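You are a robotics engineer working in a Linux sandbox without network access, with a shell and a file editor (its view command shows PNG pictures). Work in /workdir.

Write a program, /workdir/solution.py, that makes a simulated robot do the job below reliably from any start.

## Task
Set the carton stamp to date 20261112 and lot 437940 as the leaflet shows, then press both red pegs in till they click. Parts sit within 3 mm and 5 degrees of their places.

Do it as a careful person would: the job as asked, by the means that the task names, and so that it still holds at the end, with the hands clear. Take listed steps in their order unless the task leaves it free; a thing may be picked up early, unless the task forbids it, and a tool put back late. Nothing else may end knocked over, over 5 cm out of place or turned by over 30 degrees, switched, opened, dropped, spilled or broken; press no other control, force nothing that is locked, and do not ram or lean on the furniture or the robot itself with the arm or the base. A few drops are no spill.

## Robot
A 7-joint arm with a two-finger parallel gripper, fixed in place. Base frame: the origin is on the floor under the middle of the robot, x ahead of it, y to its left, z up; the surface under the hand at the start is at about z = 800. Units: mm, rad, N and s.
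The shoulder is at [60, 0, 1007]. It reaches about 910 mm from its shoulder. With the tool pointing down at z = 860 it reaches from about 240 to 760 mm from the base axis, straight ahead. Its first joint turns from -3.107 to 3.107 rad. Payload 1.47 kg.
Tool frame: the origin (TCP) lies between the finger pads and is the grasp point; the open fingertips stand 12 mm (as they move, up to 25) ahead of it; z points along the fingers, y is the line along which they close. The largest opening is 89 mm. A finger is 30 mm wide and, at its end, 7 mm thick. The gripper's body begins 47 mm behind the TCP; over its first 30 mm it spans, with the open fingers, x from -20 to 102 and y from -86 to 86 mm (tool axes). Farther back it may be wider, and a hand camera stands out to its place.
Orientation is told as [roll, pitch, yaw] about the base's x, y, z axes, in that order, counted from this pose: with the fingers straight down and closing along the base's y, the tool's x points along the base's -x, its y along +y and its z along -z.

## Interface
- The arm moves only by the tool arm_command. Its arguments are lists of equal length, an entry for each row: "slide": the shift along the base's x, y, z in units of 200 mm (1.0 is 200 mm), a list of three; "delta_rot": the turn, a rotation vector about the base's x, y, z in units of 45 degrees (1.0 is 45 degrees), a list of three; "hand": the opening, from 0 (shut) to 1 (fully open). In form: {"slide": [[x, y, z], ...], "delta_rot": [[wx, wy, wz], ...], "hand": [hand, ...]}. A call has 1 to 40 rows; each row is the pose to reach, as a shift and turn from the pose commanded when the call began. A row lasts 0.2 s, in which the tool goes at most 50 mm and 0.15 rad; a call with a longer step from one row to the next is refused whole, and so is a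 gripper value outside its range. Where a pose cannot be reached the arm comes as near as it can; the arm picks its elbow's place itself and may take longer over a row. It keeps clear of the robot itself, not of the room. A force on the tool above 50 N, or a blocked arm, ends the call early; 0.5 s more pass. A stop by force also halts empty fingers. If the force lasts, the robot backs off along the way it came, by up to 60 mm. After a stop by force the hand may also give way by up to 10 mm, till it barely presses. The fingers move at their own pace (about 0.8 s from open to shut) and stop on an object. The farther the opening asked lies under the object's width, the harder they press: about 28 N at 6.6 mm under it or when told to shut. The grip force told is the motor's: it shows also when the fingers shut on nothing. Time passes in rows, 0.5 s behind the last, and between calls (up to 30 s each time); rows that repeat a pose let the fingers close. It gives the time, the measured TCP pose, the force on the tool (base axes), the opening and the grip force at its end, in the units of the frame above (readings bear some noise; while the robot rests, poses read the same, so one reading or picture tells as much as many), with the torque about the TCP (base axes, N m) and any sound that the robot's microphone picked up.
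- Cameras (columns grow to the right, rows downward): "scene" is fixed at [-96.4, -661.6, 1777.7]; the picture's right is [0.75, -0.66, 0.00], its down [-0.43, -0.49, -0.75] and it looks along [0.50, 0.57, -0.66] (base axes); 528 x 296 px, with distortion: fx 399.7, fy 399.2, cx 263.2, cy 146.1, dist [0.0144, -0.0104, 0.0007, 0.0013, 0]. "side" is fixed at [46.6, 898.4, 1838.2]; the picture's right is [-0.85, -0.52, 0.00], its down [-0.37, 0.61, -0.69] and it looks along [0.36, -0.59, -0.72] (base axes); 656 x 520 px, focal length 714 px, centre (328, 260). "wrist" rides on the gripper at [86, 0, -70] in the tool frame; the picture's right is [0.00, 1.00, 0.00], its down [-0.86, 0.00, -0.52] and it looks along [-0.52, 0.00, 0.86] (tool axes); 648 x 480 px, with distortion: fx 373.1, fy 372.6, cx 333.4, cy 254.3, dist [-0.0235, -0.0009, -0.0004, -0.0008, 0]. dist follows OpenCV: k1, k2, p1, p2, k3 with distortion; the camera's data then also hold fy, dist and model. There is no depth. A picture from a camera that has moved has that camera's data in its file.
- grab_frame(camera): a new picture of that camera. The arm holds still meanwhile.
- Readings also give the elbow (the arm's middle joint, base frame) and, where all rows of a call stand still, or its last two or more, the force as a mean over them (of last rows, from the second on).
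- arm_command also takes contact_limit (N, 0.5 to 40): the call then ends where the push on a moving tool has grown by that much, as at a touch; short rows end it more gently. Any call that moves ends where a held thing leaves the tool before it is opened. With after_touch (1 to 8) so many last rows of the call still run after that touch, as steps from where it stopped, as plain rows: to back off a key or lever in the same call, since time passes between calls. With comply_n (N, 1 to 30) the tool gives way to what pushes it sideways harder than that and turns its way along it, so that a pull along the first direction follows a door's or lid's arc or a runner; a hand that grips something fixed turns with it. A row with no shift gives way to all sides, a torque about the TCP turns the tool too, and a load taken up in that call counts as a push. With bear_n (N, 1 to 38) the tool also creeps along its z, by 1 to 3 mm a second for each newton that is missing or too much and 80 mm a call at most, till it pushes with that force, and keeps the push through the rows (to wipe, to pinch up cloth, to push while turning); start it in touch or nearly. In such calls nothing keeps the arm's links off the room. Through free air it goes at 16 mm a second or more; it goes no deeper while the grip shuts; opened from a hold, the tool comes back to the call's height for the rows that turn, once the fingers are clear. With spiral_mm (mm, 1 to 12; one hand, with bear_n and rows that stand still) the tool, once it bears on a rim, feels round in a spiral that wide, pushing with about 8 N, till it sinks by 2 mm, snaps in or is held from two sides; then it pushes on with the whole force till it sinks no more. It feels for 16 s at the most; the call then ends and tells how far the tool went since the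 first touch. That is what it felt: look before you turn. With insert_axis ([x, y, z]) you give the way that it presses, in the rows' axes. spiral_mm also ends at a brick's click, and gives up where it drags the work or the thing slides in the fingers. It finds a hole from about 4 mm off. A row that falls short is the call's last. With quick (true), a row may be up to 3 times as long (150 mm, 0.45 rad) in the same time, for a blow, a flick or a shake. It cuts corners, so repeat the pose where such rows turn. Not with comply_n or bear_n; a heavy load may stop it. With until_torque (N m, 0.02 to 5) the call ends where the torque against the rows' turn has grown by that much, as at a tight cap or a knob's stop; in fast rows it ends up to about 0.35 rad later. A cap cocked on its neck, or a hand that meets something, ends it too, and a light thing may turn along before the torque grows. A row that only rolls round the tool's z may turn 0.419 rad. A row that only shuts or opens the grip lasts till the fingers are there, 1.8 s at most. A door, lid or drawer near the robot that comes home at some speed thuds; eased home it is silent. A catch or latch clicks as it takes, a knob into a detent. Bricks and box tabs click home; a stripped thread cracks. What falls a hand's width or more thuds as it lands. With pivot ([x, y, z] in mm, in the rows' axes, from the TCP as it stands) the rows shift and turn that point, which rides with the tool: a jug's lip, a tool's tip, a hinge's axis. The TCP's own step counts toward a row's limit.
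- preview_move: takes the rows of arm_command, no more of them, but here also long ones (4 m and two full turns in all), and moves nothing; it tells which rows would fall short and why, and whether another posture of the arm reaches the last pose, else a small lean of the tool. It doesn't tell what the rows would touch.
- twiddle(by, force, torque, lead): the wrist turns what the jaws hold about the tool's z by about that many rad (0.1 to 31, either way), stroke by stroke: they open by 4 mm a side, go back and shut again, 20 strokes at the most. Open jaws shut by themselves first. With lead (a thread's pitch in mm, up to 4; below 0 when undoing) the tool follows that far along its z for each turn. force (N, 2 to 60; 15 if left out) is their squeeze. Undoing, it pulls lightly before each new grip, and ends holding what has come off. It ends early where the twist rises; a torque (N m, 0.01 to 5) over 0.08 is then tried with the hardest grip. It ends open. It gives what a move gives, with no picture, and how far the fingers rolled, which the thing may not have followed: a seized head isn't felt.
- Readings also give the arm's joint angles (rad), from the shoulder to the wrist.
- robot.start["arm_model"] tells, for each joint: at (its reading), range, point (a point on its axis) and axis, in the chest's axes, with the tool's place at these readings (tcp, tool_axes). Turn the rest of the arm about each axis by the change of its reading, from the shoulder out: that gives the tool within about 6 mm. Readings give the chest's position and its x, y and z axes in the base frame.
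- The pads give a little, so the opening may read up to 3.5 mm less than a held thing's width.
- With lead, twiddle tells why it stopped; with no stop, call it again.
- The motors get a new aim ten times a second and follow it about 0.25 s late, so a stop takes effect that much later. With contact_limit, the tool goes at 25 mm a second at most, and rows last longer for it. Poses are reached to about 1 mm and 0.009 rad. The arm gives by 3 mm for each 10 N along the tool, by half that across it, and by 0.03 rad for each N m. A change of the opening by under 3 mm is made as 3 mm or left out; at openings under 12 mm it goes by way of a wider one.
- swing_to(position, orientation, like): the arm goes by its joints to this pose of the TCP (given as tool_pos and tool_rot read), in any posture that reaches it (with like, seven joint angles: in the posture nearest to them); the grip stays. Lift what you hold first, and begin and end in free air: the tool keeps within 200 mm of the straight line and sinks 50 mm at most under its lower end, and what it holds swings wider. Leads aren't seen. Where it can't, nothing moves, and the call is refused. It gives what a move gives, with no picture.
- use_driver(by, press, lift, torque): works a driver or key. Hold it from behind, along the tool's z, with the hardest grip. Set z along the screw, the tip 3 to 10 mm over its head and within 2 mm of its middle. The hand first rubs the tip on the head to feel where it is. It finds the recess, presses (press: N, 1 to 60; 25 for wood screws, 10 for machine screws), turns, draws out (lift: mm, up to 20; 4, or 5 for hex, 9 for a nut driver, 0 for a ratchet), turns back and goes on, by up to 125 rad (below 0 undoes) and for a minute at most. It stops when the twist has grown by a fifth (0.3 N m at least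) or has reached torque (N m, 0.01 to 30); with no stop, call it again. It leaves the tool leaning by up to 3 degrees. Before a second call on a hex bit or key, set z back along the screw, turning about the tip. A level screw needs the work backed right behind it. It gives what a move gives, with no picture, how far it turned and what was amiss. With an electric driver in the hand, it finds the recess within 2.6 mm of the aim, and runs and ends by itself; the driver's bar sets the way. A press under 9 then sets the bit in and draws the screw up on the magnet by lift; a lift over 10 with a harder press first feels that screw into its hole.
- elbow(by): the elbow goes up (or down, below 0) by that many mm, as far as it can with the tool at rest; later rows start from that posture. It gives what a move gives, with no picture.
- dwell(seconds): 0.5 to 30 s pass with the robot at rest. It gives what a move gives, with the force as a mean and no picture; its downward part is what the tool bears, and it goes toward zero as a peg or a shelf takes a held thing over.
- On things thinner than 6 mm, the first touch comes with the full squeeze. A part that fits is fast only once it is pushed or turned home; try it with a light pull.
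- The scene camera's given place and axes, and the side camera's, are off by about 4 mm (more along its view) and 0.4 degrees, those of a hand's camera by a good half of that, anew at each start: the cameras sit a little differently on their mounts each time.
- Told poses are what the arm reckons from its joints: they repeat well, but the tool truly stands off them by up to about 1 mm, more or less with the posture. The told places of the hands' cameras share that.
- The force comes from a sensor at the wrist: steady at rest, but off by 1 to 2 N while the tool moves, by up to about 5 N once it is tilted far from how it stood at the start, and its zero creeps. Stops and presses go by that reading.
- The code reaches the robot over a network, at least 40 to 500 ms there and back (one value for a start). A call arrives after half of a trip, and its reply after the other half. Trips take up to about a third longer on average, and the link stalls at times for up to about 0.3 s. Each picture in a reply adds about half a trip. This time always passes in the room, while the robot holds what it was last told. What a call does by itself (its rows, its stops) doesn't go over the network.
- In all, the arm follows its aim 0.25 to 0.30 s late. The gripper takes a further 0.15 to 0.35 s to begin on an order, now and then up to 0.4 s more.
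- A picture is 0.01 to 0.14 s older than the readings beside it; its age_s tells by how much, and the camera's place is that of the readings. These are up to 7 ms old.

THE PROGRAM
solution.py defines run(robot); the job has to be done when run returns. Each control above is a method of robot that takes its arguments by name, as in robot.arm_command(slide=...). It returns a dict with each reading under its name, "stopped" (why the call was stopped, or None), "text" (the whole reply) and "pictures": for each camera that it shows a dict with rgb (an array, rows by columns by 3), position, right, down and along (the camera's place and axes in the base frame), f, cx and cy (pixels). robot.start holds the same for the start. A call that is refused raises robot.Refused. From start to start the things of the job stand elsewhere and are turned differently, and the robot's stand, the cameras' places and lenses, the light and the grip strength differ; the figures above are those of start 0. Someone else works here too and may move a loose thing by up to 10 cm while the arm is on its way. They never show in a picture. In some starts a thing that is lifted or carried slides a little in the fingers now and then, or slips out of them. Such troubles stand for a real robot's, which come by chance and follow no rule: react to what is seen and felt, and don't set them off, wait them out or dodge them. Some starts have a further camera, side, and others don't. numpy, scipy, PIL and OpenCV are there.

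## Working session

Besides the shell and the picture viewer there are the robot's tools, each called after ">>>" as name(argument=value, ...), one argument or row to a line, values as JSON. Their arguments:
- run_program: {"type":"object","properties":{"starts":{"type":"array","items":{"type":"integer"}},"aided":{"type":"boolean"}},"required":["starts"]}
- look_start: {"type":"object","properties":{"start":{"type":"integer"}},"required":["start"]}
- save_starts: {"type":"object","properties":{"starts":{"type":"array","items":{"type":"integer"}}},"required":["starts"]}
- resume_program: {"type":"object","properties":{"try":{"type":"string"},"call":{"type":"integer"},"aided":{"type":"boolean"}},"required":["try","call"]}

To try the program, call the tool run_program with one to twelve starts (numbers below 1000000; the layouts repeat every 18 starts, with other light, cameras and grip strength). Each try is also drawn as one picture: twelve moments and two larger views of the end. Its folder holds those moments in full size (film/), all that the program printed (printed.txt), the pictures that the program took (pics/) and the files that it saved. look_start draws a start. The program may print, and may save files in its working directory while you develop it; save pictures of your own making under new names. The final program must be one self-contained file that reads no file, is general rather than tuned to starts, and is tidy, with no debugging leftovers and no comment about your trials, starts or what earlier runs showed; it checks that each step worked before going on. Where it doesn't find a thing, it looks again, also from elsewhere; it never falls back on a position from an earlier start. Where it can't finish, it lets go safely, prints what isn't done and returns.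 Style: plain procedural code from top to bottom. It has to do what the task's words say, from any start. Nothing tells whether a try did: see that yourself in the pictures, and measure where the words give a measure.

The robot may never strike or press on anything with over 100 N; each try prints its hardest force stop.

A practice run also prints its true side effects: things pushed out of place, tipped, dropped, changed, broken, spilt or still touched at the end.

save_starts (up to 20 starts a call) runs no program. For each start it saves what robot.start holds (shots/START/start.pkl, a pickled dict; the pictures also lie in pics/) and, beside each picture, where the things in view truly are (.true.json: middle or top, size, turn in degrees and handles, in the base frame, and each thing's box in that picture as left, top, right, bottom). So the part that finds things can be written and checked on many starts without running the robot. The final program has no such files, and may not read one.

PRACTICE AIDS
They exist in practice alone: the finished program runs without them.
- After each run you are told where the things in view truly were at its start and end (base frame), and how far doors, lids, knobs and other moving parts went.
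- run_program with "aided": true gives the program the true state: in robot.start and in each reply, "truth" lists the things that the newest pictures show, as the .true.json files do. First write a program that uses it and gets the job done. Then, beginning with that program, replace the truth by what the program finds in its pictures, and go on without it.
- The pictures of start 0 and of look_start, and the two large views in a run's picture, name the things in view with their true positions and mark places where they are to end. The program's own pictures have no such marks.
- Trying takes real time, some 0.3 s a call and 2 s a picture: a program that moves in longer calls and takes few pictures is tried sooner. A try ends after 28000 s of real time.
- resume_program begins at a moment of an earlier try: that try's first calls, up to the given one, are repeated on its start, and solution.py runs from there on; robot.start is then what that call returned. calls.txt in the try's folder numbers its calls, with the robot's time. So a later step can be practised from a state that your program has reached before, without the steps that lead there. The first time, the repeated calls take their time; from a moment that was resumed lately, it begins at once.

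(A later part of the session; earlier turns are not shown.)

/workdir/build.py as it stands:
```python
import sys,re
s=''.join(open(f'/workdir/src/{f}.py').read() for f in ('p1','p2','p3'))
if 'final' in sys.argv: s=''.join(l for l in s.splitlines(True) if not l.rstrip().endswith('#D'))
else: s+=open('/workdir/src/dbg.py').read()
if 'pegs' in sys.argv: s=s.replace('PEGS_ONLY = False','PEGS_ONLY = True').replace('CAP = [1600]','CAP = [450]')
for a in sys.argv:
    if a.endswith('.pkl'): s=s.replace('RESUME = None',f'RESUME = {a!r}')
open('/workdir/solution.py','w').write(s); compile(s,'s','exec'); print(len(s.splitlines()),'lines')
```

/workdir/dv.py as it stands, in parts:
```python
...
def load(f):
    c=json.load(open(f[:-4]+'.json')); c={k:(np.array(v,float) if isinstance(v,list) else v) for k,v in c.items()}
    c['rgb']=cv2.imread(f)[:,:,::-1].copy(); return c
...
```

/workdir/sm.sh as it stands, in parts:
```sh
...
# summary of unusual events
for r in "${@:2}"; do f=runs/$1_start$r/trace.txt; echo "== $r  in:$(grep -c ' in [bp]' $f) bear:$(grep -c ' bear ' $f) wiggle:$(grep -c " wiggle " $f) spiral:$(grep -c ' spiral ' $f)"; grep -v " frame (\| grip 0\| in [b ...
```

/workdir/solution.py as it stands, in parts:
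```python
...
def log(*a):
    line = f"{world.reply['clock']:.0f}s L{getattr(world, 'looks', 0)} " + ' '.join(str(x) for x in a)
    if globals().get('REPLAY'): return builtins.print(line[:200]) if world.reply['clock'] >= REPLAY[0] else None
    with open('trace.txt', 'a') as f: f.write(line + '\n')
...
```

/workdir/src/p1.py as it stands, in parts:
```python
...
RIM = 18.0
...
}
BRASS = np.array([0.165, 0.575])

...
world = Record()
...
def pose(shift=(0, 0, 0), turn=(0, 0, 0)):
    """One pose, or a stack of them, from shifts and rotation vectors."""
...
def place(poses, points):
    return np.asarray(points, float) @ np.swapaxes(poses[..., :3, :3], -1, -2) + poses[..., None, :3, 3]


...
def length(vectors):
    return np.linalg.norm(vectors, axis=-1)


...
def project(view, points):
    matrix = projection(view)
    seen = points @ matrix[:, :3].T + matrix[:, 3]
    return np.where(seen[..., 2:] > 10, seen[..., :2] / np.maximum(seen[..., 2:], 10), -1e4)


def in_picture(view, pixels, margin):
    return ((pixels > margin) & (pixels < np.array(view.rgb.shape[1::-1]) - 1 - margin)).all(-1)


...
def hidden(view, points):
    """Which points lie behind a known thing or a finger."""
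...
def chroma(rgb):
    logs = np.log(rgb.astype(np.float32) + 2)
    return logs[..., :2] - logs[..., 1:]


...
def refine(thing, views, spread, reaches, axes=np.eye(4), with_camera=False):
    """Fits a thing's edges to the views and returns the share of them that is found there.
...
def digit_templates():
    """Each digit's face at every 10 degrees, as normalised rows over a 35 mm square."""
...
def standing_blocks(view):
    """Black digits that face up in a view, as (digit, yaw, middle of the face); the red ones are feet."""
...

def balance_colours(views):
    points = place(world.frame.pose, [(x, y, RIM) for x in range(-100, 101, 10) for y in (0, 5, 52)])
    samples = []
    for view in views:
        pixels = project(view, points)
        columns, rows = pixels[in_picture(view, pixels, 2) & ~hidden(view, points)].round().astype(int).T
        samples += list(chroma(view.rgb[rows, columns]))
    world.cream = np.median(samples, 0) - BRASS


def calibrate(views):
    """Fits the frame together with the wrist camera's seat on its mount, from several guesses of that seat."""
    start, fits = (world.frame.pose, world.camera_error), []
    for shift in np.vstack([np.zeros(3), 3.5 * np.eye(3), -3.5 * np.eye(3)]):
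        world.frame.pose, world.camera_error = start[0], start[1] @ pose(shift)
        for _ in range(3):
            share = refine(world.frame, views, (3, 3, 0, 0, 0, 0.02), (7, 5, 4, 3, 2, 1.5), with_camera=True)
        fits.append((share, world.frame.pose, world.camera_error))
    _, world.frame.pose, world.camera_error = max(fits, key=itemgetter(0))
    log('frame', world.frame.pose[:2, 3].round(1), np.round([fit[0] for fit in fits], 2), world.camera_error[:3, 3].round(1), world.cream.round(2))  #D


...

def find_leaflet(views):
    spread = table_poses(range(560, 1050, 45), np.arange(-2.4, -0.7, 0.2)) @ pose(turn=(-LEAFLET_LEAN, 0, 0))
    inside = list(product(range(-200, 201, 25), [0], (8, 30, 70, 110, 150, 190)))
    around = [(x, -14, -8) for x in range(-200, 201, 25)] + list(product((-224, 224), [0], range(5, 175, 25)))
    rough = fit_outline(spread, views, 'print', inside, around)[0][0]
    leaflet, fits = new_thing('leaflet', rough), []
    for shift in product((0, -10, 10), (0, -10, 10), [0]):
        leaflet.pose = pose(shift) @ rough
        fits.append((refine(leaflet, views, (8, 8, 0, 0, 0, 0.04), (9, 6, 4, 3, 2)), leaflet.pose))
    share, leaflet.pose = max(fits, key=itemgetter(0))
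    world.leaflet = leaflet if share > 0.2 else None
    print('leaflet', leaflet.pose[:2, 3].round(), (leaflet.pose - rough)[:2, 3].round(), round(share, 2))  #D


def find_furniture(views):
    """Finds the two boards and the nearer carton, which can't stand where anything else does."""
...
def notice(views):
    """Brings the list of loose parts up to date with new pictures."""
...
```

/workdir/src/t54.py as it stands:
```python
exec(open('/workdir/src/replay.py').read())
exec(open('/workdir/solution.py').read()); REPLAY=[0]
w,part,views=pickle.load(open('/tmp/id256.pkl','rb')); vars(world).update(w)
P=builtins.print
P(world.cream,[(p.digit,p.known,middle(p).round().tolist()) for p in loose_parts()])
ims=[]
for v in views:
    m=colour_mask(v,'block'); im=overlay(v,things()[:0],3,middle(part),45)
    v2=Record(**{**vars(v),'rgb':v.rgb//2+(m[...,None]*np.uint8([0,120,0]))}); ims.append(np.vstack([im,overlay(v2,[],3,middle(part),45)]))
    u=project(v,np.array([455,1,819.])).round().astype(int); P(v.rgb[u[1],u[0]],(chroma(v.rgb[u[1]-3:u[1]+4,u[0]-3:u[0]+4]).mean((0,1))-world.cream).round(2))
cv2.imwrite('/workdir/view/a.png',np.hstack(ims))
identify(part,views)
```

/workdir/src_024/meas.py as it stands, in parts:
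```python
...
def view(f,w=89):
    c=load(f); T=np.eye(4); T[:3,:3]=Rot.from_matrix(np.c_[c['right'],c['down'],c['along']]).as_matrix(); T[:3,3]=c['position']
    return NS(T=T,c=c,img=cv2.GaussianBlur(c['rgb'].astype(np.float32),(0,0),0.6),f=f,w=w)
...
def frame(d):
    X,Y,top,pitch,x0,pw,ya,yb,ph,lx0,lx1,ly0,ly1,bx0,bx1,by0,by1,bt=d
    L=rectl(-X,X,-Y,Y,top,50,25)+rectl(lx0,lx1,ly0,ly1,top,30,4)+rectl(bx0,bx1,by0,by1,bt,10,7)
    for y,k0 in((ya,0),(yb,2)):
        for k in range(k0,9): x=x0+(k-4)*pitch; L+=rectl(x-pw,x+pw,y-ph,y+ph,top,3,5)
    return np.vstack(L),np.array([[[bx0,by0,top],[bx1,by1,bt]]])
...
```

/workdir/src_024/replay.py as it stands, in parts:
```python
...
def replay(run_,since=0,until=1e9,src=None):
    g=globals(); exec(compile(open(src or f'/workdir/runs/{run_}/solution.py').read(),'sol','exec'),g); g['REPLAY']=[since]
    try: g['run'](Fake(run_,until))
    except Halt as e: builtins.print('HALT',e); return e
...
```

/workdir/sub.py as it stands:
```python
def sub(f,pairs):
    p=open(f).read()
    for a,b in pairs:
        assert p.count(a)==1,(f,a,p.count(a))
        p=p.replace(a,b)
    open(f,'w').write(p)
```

```bash
cd /workdir && python3 - <<'E'
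from sub import sub
s=open('src/p1.py').read()
a=s.index('def balance_colours'); b=s.index('def calibrate')
s=s[:a]+'''def colours_at(view, points):
    pixels = project(view, points)
    columns, rows = pixels[in_picture(view, pixels, 2) & ~hidden(view, points)].round().astype(int).T
    return list(view.rgb[rows, columns])


def balance_colours(views):
    """Learns the cream of the blocks in this light: roughly from the frame's brass, then from their own faces."""
    points = place(world.frame.pose, list(product(range(-100, 101, 10), (0, 5, 52), [RIM])))
    world.cream = np.median(chroma(np.array([rgb for view in views for rgb in colours_at(view, points)])), 0) - BRASS
    log('cream', world.cream.round(3))  #D
    patch = np.array(list(product((-6, -2, 2, 6), (-6, -2, 2, 6), [0])))
    faces = [rgb for view in views for _, _, face in standing_blocks(view)
             for rgb in sorted(colours_at(view, face + patch), key=itemgetter(1))[-3:]]
    if len(faces) > 10:
        world.cream = np.median(chroma(np.array(faces)), 0)
    log('cream', world.cream.round(3), len(faces))  #D


'''+s[b:]
s=s.replace("BRASS = np.array([0.165, 0.575])","BRASS = np.array([0.165, 0.6])")
open('src/p1.py','w').write(s)
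sub('src/p3.py',[("""    balance_colours(views)
    refine(world.frame""","""    refine(world.frame"""),("""    find_leaflet(views)
    find_furniture(views)
""","""    find_leaflet(views)
    balance_colours(views)
    find_furniture(views)
""")])
E
sed -i 's/L13 frame/L13 frame\\| cream /' sm.sh; python3 build.py; cat > src/t57.py <<'E'
exec(open('/workdir/src/replay.py').read())
exec(open('/workdir/solution.py').read()); REPLAY=[1e9]; P=builtins.print
T=digit_templates()
for f in sorted(glob.glob('/tmp/sv_*.pkl'))[int(sys.argv[1])::2]:
    w,views=pickle.load(open(f,'rb')); vars(world).update(w); world.templates=T
    old=world.cream; names=lambda:''.join(sorted((p.digit or p.kind[0])+'?'*(not p.sure) for p in world.parts)); n0=names(); f0=[(t.kind,t.pose[:2,3]) for t in world.furniture]
    world.parts=[]; balance_colours(views[:9]); find_furniture(views[:9]); notice(views); find_furniture(views)
    d=[min([length(t.pose[:2,3]-p) for k,p in f0 if k==t.kind]+[999]) for t in world.furniture]
    P(f[-7:-4],(world.cream-old).round(3),n0 if n0!=names() else 'same',names() if n0!=names() else '', len(f0),np.round(d).astype(int))
E
(python3 src/t57.py 0 > /tmp/o0 & python3 src/t57.py 1 > /tmp/o1; wait); cat /tmp/o0 /tmp/o1; sed -i 's/^P(world.cream,.*/world.cream=world.cream+(0.007,-0.047)/' src/t54.py; python3 src/t54.py | tail -1
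```

```text
1857 lines
235 [-0.004  0.003] same  3 [1 1 1]
237 [0.004 0.008] same  3 [1 1 0]
240 [ 0.005 -0.004] same  3 [1 0 5]
244 [ 0.    -0.004] same  3 [ 1  1 14]
246 [-0.014 -0.033] 00111223445567889b?p?p? 00111223445567889b?b?p?p? 3 [0 1 1]
234 [-0.001 -0.008] same  3 [1 1 1]
241 [ 0.005 -0.011] same  3 [1 0 1]
248 [ 0.004 -0.008] same  3 [0 1 0]
250 [-0.003 -0.014] same  3 [0 2 2]
253 [-0.003 -0.022] same  3 [1 2 0]
264 [-0.008 -0.014] same  3 [1 0 0]
252 [ 0.004 -0.007] same  3 [1 1 1]
255 [0.003 0.002] same  3 [0 0 3]
257 [0.004 0.012] same  3 [1 0 2]
259 [0.002 0.01 ] same  3 [1 0 0]
262 [-0.005 -0.023] same  3 [1 2 4]
266 [ 0.002 -0.007] same  3 [1 1 1]
236 [0.01  0.001] same  3 [  1   1 218]
238 [ 0.007 -0.003] same  3 [1 1 0]
242 [ 0.008 -0.01 ] same  3 [1 1 3]
245 [-0.005 -0.015] same  3 [1 1 3]
247 [0.004 0.016] same  3 [1 1 4]
239 [0.011 0.006] same  3 [1 0 3]
243 [-0.006 -0.016] same  3 [ 1  1 12]
249 [ 0.006 -0.003] same  3 [1 0 1]
251 [ 0.007 -0.002] same  3 [2 1 4]
260 [-0.002 -0.002] same  3 [0 1 0]
265 [-0.001 -0.013] same  3 [1 2 0]
254 [ 0.003 -0.011] same  3 [0 1 9]
256 [ 0.007 -0.05 ] 112b?b?b?b?b?b?b?b?b?b?p?p? 001112223445567889p?p? 3 [1 2 1]
258 [0.004 0.007] same  3 [1 1 1]
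261 [-0.001  0.005] same  3 [1 2 0]
263 [-0.007 -0.029] same  3 [1 1 1]
269 [0.006 0.007] same  3 [1 1 0]
808s L140 identify block None [0.65 0.64 0.64 0.43 0.42 0.41] 96 [454.9   1.5 810.4] [-1.   -0.01 -0.03]
```

```bash
cd /workdir && ls && python3 build.py final && python3 lint.py; wc -l solution.py; sed -n 1,400p solution.py
```

```text
build.py
dv.py
lib0.py
lint.py
pg.sh
pics
pm.py
rp.py
runs
shots
sm.sh
solution.py
src
src_013
src_024
start0
sub.py
tools_mont.py
tr.sh
view
w242.pkl
1755 lines
unused top set()
1755 solution.py
"""Sets the carton stamp to its date and lot and locks both rows with the red pegs.

Poses are 4 x 4 matrices in the base frame; lengths are in mm and angles in rad.
The frame's x runs along its rows and its y away from its label. A part's origin
is the foot of its shank, its z points to its head and its y to the top of its digit.
"""
from itertools import product
from operator import attrgetter, itemgetter
from types import SimpleNamespace as Record

import cv2
import numpy as np
from scipy.spatial.transform import Rotation

DATE = '20261112'
LOT = '437940'

TABLE = 800.0
PITCH = 24.0
DATE_ROW, LOT_ROW = 30.5, -25.5
SEAT = 5.0
RIM = 18.0
ON_RIM = {'block': 8.3, 'peg': 7.0}
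HOVER = 52.0
RELEASE = 8.0
KNOB = 16.0
HEIGHTS = {'block': 30.0, 'peg': 40.0}
HARDEST_PUSH = 43.0
SPARES = '58'
DOWN = np.diag([-1.0, 1.0, -1.0, 1.0])

# Shapes as boxes, each given by its lowest and its highest corner.
SHANK = [(-8.55, -12.5, 1.8), (8.55, 12.5, 13)]
LOT_BLOCK = [(-106, -39.5, 17.4), (-62, -11.5, 34)]
SHAPES = {
    'block': np.array([SHANK, [(-9.7, -13.8, 13.3), (9.7, 13.8, 28.8)]]),
    'peg': np.array([SHANK, [(-10, -14, 13), (10, 14, 20.7)], [(-6.5, -6.5, 20.7), (6.5, 6.5, 40)]]),
    'frame': np.array([[(-122, -59, 0), (122, 59, 17.4)], LOT_BLOCK]),
    'leaflet': np.array([[(-213, 0, z), (213, 20 + z / 2, z + 19)] for z in range(0, 300, 19)]),
    'carton': np.array([[(-255, -6, 0), (255, 680, 108)]]),
    'board': np.array([[(-90, -70, 0), (90, 70, 7.5)]]),
}
LEAFLET_LEAN = np.radians(30)

# Outlines of the raised digits in tenths of a millimetre; a second or third outline is a hole.
UNDERLINE = '-70,-122 70,-122 70,-102 -70,-102'
DIGITS = {
    '0': ['-9,118 -30,108 -42,96 -52,79 -62,44 -62,10 -58,-17 -44,-48 -17,-69 7,-72 34,-59 51,-34 '
          '59,-5 60,43 53,73 39,97 12,117', '-1,81 15,70 24,35 21,-12 4,-34 -16,-27 -26,8 -26,35 -16,71'],
    '1': ['17,117 -17,117 -17,-74 17,-74'],
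    '2': ['-43,109 -59,96 -59,53 -43,69 -28,80 -9,82 8,69 11,50 1,18 -64,-74 59,-74 59,-40 0,-40 '
          '34,11 46,58 39,86 22,107 7,114 -23,116'],
    '3': ['-17,119 -51,108 -51,76 -26,83 -2,81 10,67 8,53 -3,44 -25,40 -24,9 -1,6 12,-8 13,-23 -5,-40 '
          '-29,-38 -54,-26 -54,-61 -23,-73 9,-71 38,-50 49,-15 34,26 45,54 41,89 25,108'],
    '4': ['29,125 -67,10 -67,-15 9,-15 10,-74 46,-74 47,-16 65,-16 65,22 47,23 46,123'],
    '5': ['-44,119 -45,17 -19,18 1,13 14,2 17,-17 8,-31 -8,-40 -32,-38 -57,-25 -58,-60 -25,-73 11,-70 '
          '41,-48 52,-6 41,26 9,48 -11,52 -11,85 44,86 43,118'],
    '6': ['14,117 -12,99 -38,68 -52,43 -62,-6 -49,-49 -31,-65 -7,-72 32,-62 47,-47 55,-25 50,11 34,30 '
          '13,39 -12,41 2,65 33,92', '-21,3 -7,7 12,3 21,-11 17,-32 2,-40 -14,-37 -27,-10'],
    '7': ['66,115 -60,115 -60,83 12,82 -49,-60 -20,-74'],
    '8': ['-4,118 -36,106 -53,84 -58,60 -42,23 -62,-18 -47,-55 -19,-71 1,-74 37,-63 59,-31 59,-4 40,25 '
          '59,57 54,84 38,106', '-12,5 11,5 25,-15 14,-38 -5,-41 -22,-30 -26,-13',
          '-10,82 10,82 23,65 16,47 -3,41 -21,54'],
    '9': ['3,114 -35,103 -48,91 -58,50 -52,32 -36,12 9,-1 -1,-20 -36,-51 -14,-75 8,-59 38,-24 55,12 '
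          '60,43 56,69 44,92 33,104', '-21,72 -5,81 13,76 22,66 23,44 5,35 -12,38 -24,52'],
}

# Colours as ranges of log(R/G) and log(G/B), counted from the cream of the type blocks.
COLOURS = {
    'block': (-0.07, 0.09, -0.05, 0.13),
    'peg': (0.55, 4.0, -0.5, 0.5),
    'brass': (0.0, 0.4, 0.42, 1.2),
    'blue': (-3.0, -0.25, -3.0, -0.3),
    'wood': (0.25, 0.55, 0.1, 0.42),
    'card': (0.1, 0.28, 0.1, 0.35),
}
BRASS = np.array([0.165, 0.6])

# The height map's corner, cell size and (columns, rows).
MAP_CORNER = np.array([-300.0, -1000.0])
MAP_CELL = 1.5
MAP_SIZE = (1060, 1330)

world = Record()


class Stuck(Exception):
    """The job can't go on."""


# ---------------------------------------------------------------- geometry

def pose(shift=(0, 0, 0), turn=(0, 0, 0)):
    """One pose, or a stack of them, from shifts and rotation vectors."""
    shift, turn = np.broadcast_arrays(np.asarray(shift, float), np.asarray(turn, float))
    result = np.zeros(shift.shape[:-1] + (4, 4))
    result[..., :3, :3] = Rotation.from_rotvec(turn.copy()).as_matrix()
    result[..., :3, 3] = shift
    result[..., 3, 3] = 1
    return result


def place(poses, points):
    return np.asarray(points, float) @ np.swapaxes(poses[..., :3, :3], -1, -2) + poses[..., None, :3, 3]


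def raised(poses, height):
    return pose((0, 0, height)) @ poses


def turn_between(start, end):
    return Rotation.from_matrix(end[..., :3, :3] @ np.swapaxes(start[..., :3, :3], -1, -2)).as_rotvec()


def length(vectors):
    return np.linalg.norm(vectors, axis=-1)


def corners(box):
    return np.array(list(product(*np.transpose(box))), float)


def middle(thing):
    return place(thing.pose, [(0, 0, 15)])[0]


def pocket_pose(pocket):
    return world.frame.pose @ pose(((pocket[1] - 4) * PITCH, pocket[0], SEAT))


def fingertip(opening):
    return np.interp(opening, [28, 36, 44, 60, 89], [25.1, 24.5, 23.6, 21, 12.4])


def lean(poses):
    """The angle between a pose's z and straight up."""
    return np.arccos(np.clip(poses[..., 2, 2], -1, 1))


def new_thing(kind, where, digit=None):
    return Record(kind=kind, pose=where, digit=digit, boxes=SHAPES[kind], known=True, sure=True,
                  examined=False, pocket=None, sightings=[], failures=0)


def doubt(part, point):
    """Keeps no more of a part than that it lies about at a point."""
    part.pose, part.boxes = pose(point - (0, 0, 15)), np.array([[(-19, -19, 0), (19, 19, 31)]])
    part.known, part.sure, part.examined, part.digit, part.pocket = False, False, False, None, None


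def things():
    return [thing for thing in (world.frame, world.leaflet) if thing] + world.parts


def loose_parts():
    return [part for part in world.parts if not part.pocket and part is not world.held]


def forget(part):
    world.parts = [other for other in world.parts if other is not part]


def outlines(digit):
    return [np.array([point.split(',') for point in text.split()], float) / 10
            for text in [UNDERLINE] + DIGITS[digit]]


def along_loop(points, spacing):
    """Points spread along a closed polygon, each with the direction of its side."""
    points = np.asarray(points, float)
    samples = []
    for start, end in zip(points, np.roll(points, -1, 0)):
        count = max(1, int(length(end - start) / spacing))
        for share in (np.arange(count) + 1) / (count + 1):
            samples.append(np.r_[start + share * (end - start), (end - start) / length(end - start)])
    return samples


def along_rectangle(x0, x1, y0, y1, z, spacing):
    return along_loop([(x0, y0, z), (x1, y0, z), (x1, y1, z), (x0, y1, z)], spacing)


def model_edges(kind, digit):
    """Points on the edges of a thing that show in pictures, with their directions."""
    if (kind, digit) in world.edges:
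        return world.edges[kind, digit]
    edges = []
    if kind == 'frame':
        edges += along_rectangle(-122, 122, -59, 59, 17.4, 5) + along_rectangle(-122, 122, -59, 59, 0.3, 8)
        edges += along_rectangle(-75.3, 75.3, -56.3, -43, 17.8, 5) + along_rectangle(-106, -62, -39.5, -11.5, 34, 5)
        for y, first in ((DATE_ROW, 0), (LOT_ROW, 2)):
            for x in (np.arange(first, 9) - 4) * PITCH:
                edges += along_rectangle(x - 10, x + 10, y - 13.8, y + 13.8, RIM, 6)
    elif kind == 'leaflet':
        for x, low, high in ((211.5, 0, 303), (202, 8, 140), (67, 8, 272)):
            edges += along_loop([(-x, 0, low), (x, 0, low), (x, 0, high), (-x, 0, high)], 10)
    else:
        for (x0, y0, z0), (x1, y1, z1) in SHAPES[kind][:2]:
            edges += along_rectangle(x0, x1, y0, y1, z0, 3.2)
            edges += [np.r_[x, y, z, 0, 0, 1] for x in (x0, x1) for y in (y0, y1) for z in np.arange(z0 + 2, z1 - 1, 3)]
        edges += along_rectangle(x0, x1, y0, y1, z1, 3.2)
    if kind == 'peg':
        edges += along_loop([(7.5 * np.cos(a), 7.5 * np.sin(a), 39.4) for a in np.arange(0, 6.2, np.pi / 10)], 3)
    if digit:
        for outline in outlines(digit):
            edges += along_loop(np.c_[outline, np.full(len(outline), 29.6)], 2.5)
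    world.edges[kind, digit] = np.array(edges)
    return world.edges[kind, digit]


def edges_of(thing):
    """A thing's edges; the digits that sit in the frame count among the frame's."""
    edges = [model_edges(thing.kind, thing.digit)]
    for part in world.parts:
        if thing is world.frame and part.pocket and part.digit:
            block = model_edges(part.kind, part.digit)
            edges.append(block[block[:, 2] > 29] + np.r_[part.seat[:3, 3], 0, 0, 0])
    return np.vstack(edges)


# ---------------------------------------------------------------- pictures

def make_view(picture, fingers=None):
    """An undistorted picture with its camera. Only the wrist's pictures have fingers."""
    lens = np.array([[picture['f'], 0, picture['cx']], [0, picture.get('fy', picture['f']), picture['cy']], [0, 0, 1]])
    rgb = np.ascontiguousarray(picture['rgb'])
    maps = cv2.initUndistortRectifyMap(lens, np.array(picture.get('dist', [0] * 5), float), None, lens,
                                       rgb.shape[1::-1], cv2.CV_32FC1)
    rgb = cv2.GaussianBlur(cv2.remap(rgb, *maps, cv2.INTER_CUBIC, borderMode=cv2.BORDER_REPLICATE), (0, 0), 0.6)
    axes = Rotation.from_matrix(np.c_[picture['right'], picture['down'], picture['along']])
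    return Record(rgb=rgb, lens=lens, pose=pose(picture['position'], axes.as_rotvec()), fingers=fingers)


def finger_shape(tool, opening):
    tip, inner = fingertip(opening), opening / 2 - 1
    boxes = np.array([[(-15, inner, tip - 14), (15, inner + 8.5, tip)],
                      [(-15, inner, -25), (15, inner + 15, tip - 11)],
                      [(-18, inner, -32), (18, inner + 28, -12)],
                      [(-18, inner, -55), (18, inner + 46, -28)]])
    return Record(pose=tool, boxes=np.vstack([boxes, np.sort(boxes * (1, -1, 1), axis=1)]))


def camera(view):
    return view.pose @ world.camera_error if view.fingers else view.pose


def projection(view):
    return view.lens @ np.linalg.inv(camera(view))[:3]


def project(view, points):
    matrix = projection(view)
    seen = points @ matrix[:, :3].T + matrix[:, 3]
    return np.where(seen[..., 2:] > 10, seen[..., :2] / np.maximum(seen[..., 2:], 10), -1e4)


def in_picture(view, pixels, margin):
    return ((pixels > margin) & (pixels < np.array(view.rgb.shape[1::-1]) - 1 - margin)).all(-1)


def pixel_on_level(view, pixel, level):
    eye = camera(view)
    ray = eye[:3, :3] @ np.linalg.solve(view.lens, np.r_[pixel, 1])
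    return eye[:3, 3] + ray * (level - eye[2, 3]) / min(ray[2], -0.05)


def flatten(view, image, plane, cell, size):
    """Resamples an image of the view onto a grid in the x-y plane of a pose."""
    warp = projection(view) @ plane[:, [0, 1, 3]] @ np.diag([cell, cell, 1])
    return cv2.warpPerspective(image, warp, size, flags=cv2.INTER_LINEAR | cv2.WARP_INVERSE_MAP)


def well_seen(view, corner, cell, count):
    """The cells of a level grid that the view looks down on steeply enough."""
    x, y, z = camera(view)[:3, 3] - corner
    steps = np.arange(count) * cell
    return np.hypot(steps - x, steps[:, None] - y) < 1.35 * z


def silhouette(view, shapes, grow):
    mask = np.zeros(view.rgb.shape[:2], np.uint8)
    for shape in shapes:
        for box in shape.boxes:
            points = corners(box + [[-grow], [grow]])
            points = (points[:, None, None] * 2 + points[:, None] + points).reshape(-1, 3) / 4
            pixels = project(view, place(shape.pose, points))
            pixels = pixels[pixels[:, 0] != -1e4]
            if len(pixels) > 2:
                cv2.fillConvexPoly(mask, cv2.convexHull(pixels.round().astype(np.int32)), 1)
    return mask


def hidden(view, points):
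    """Which points lie behind a known thing or a finger."""
    result = np.zeros(len(points), bool)
    for shape in [thing for thing in things() if thing.known] + [view.fingers]:
        local = place(np.linalg.inv(shape.pose), np.vstack([points, camera(view)[:3, 3]]))
        start, ray = local[:-1], local[-1] - local[:-1] + 1e-9
        near = (shape.boxes[:, None, 0] + 0.2 - start) / ray
        far = (shape.boxes[:, None, 1] - 0.2 - start) / ray
        result |= (np.minimum(near, far).max(2).clip(0) < np.maximum(near, far).min(2).clip(None, 1)).any(0)
    return result


def chroma(rgb):
    logs = np.log(rgb.astype(np.float32) + 2)
    return logs[..., :2] - logs[..., 1:]


def colour_mask(view, colour):
    ratios = chroma(cv2.GaussianBlur(view.rgb, (0, 0), 0.7)) - world.cream.astype(np.float32)
    red_low, red_high, yellow_low, yellow_high = COLOURS[colour]
    mask = cv2.inRange(ratios, (red_low, yellow_low), (red_high, yellow_high)) > 0
    mask &= (view.rgb.max(2) > 28) & (view.rgb[..., 2] < 251)
    return cv2.morphologyEx(mask.astype(np.uint8), cv2.MORPH_OPEN, np.ones((3, 3), np.uint8))


def print_mask(view):
    """Light areas with much dark print on them."""
    grey = view.rgb[..., 0]
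    ink = grey < 0.85 * cv2.morphologyEx(grey, cv2.MORPH_CLOSE, disc(3))
    busy = cv2.blur(ink.astype(np.float32), (61, 61)) > 0.02
    return (busy & (grey > 0.7 * cv2.dilate(grey, np.ones((41, 41), np.uint8)))).astype(np.uint8)


def disc(radius):
    return cv2.getStructuringElement(cv2.MORPH_ELLIPSE, (2 * int(radius) + 1,) * 2)


def blobs(mask, least):
    count, _, stats, centres = cv2.connectedComponentsWithStats(mask)
    return [(centres[i], stats[i, 4]) for i in range(1, count) if stats[i, 4] >= least]


# ---------------------------------------------------------------- fitting shapes to pictures

def gather_evidence(probes, views):
    """Pairs each probe (points, colour, weight) with a map of each view that is high on that colour."""
    evidence = []
    for view in views:
        clear = 1.0 - silhouette(view, [view.fingers] if view.fingers else [], 1.5)
        for points, colour, weight in probes:
            mask = print_mask(view) if colour == 'print' else colour_mask(view, colour)
            mask = cv2.morphologyEx(mask, cv2.MORPH_CLOSE, disc(3))
            image = cv2.GaussianBlur(weight * (2.0 * mask - 1) * clear, (0, 0), 1.5)
            evidence.append((view, points, image.astype(np.float32)))
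    return evidence


def climb(poses, evidence, steps, keep):
    """Moves many guessed poses about till their probe points show the right colours; best first."""
    def score(guesses):
        return sum(cv2.remap(image, project(view, place(guesses, points)).astype(np.float32), None,
                             cv2.INTER_LINEAR).mean(1) for view, points, image in evidence)

    scores = score(poses)
    for turn in range(100):
        best = np.argsort(-scores)[:max(keep, int(400 * 0.96 ** turn))]
        poses, scores = poses[best], scores[best]
        jumps = world.random.normal(size=(len(poses), 6)) * steps * 0.978 ** turn
        tried = pose(poses[:, :3, 3] + jumps[:, :3], jumps[:, 3:]) @ pose(-poses[:, :3, 3]) @ poses
        tried_scores = score(tried)
        better = tried_scores > scores
        poses[better], scores[better] = tried[better], tried_scores[better]
    best = np.argsort(-scores)
    return poses[best], scores[best]


def find_edges(view, thing, reach):
    """For each visible edge point: its normal in the picture, the edge found along it, its strength."""
    edges = edges_of(thing)
    points = place(thing.pose, edges[:, :3])
    pixels = project(view, points)
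    along = project(view, place(thing.pose, edges[:, :3] + edges[:, 3:])) - pixels
    visible = in_picture(view, pixels, 3 + reach) & (length(along) > 0.2) & ~hidden(view, points)
    if not visible.any():
        return np.zeros((0, 3)), np.zeros((0, 2)), np.zeros(0), np.zeros(0)
    pixels, along = pixels[visible], along[visible] / length(along[visible])[:, None]
    normal = along[:, ::-1] * (-1, 1)
    offsets = np.arange(-reach - 1, reach + 1.01, 0.5)
    profile = 0.0
    for side in (-1.2, 0, 1.2):
        grid = pixels[:, None] + offsets[:, None] * normal[:, None] + side * along[:, None]
        profile = profile + cv2.remap(view.rgb, grid.astype(np.float32), None, cv2.INTER_LINEAR) / 3
    slope = length(profile[:, 2:] - profile[:, :-2])
    offsets = offsets[2:-2]
    peaks = (slope[:, 1:-1] >= slope[:, 2:]) & (slope[:, 1:-1] > slope[:, :-2])
    best = (peaks * np.sqrt(slope[:, 1:-1]) * np.exp(-(offsets / reach) ** 2)).argmax(1)
    rows = np.arange(len(best))
    before, at, after = slope[rows, best], slope[rows, best + 1], slope[rows, best + 2]
    found = offsets[best] + 0.25 * np.clip((before - after) / (before - 2 * at + after - 1e-6), -1, 1)
    strength = peaks[rows, best] * np.clip((at - 3) / 10, 0, 1)
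    return edges[visible, :3], normal, (normal * pixels).sum(1) + found, strength


def refine(thing, views, spread, reaches, axes=np.eye(4), with_camera=False):
    """Fits a thing's edges to the views and returns the share of them that is found there.

    spread tells how far the pose may be off along and about the given axes.
    The wrist camera's seat on its mount can be fitted too.
```

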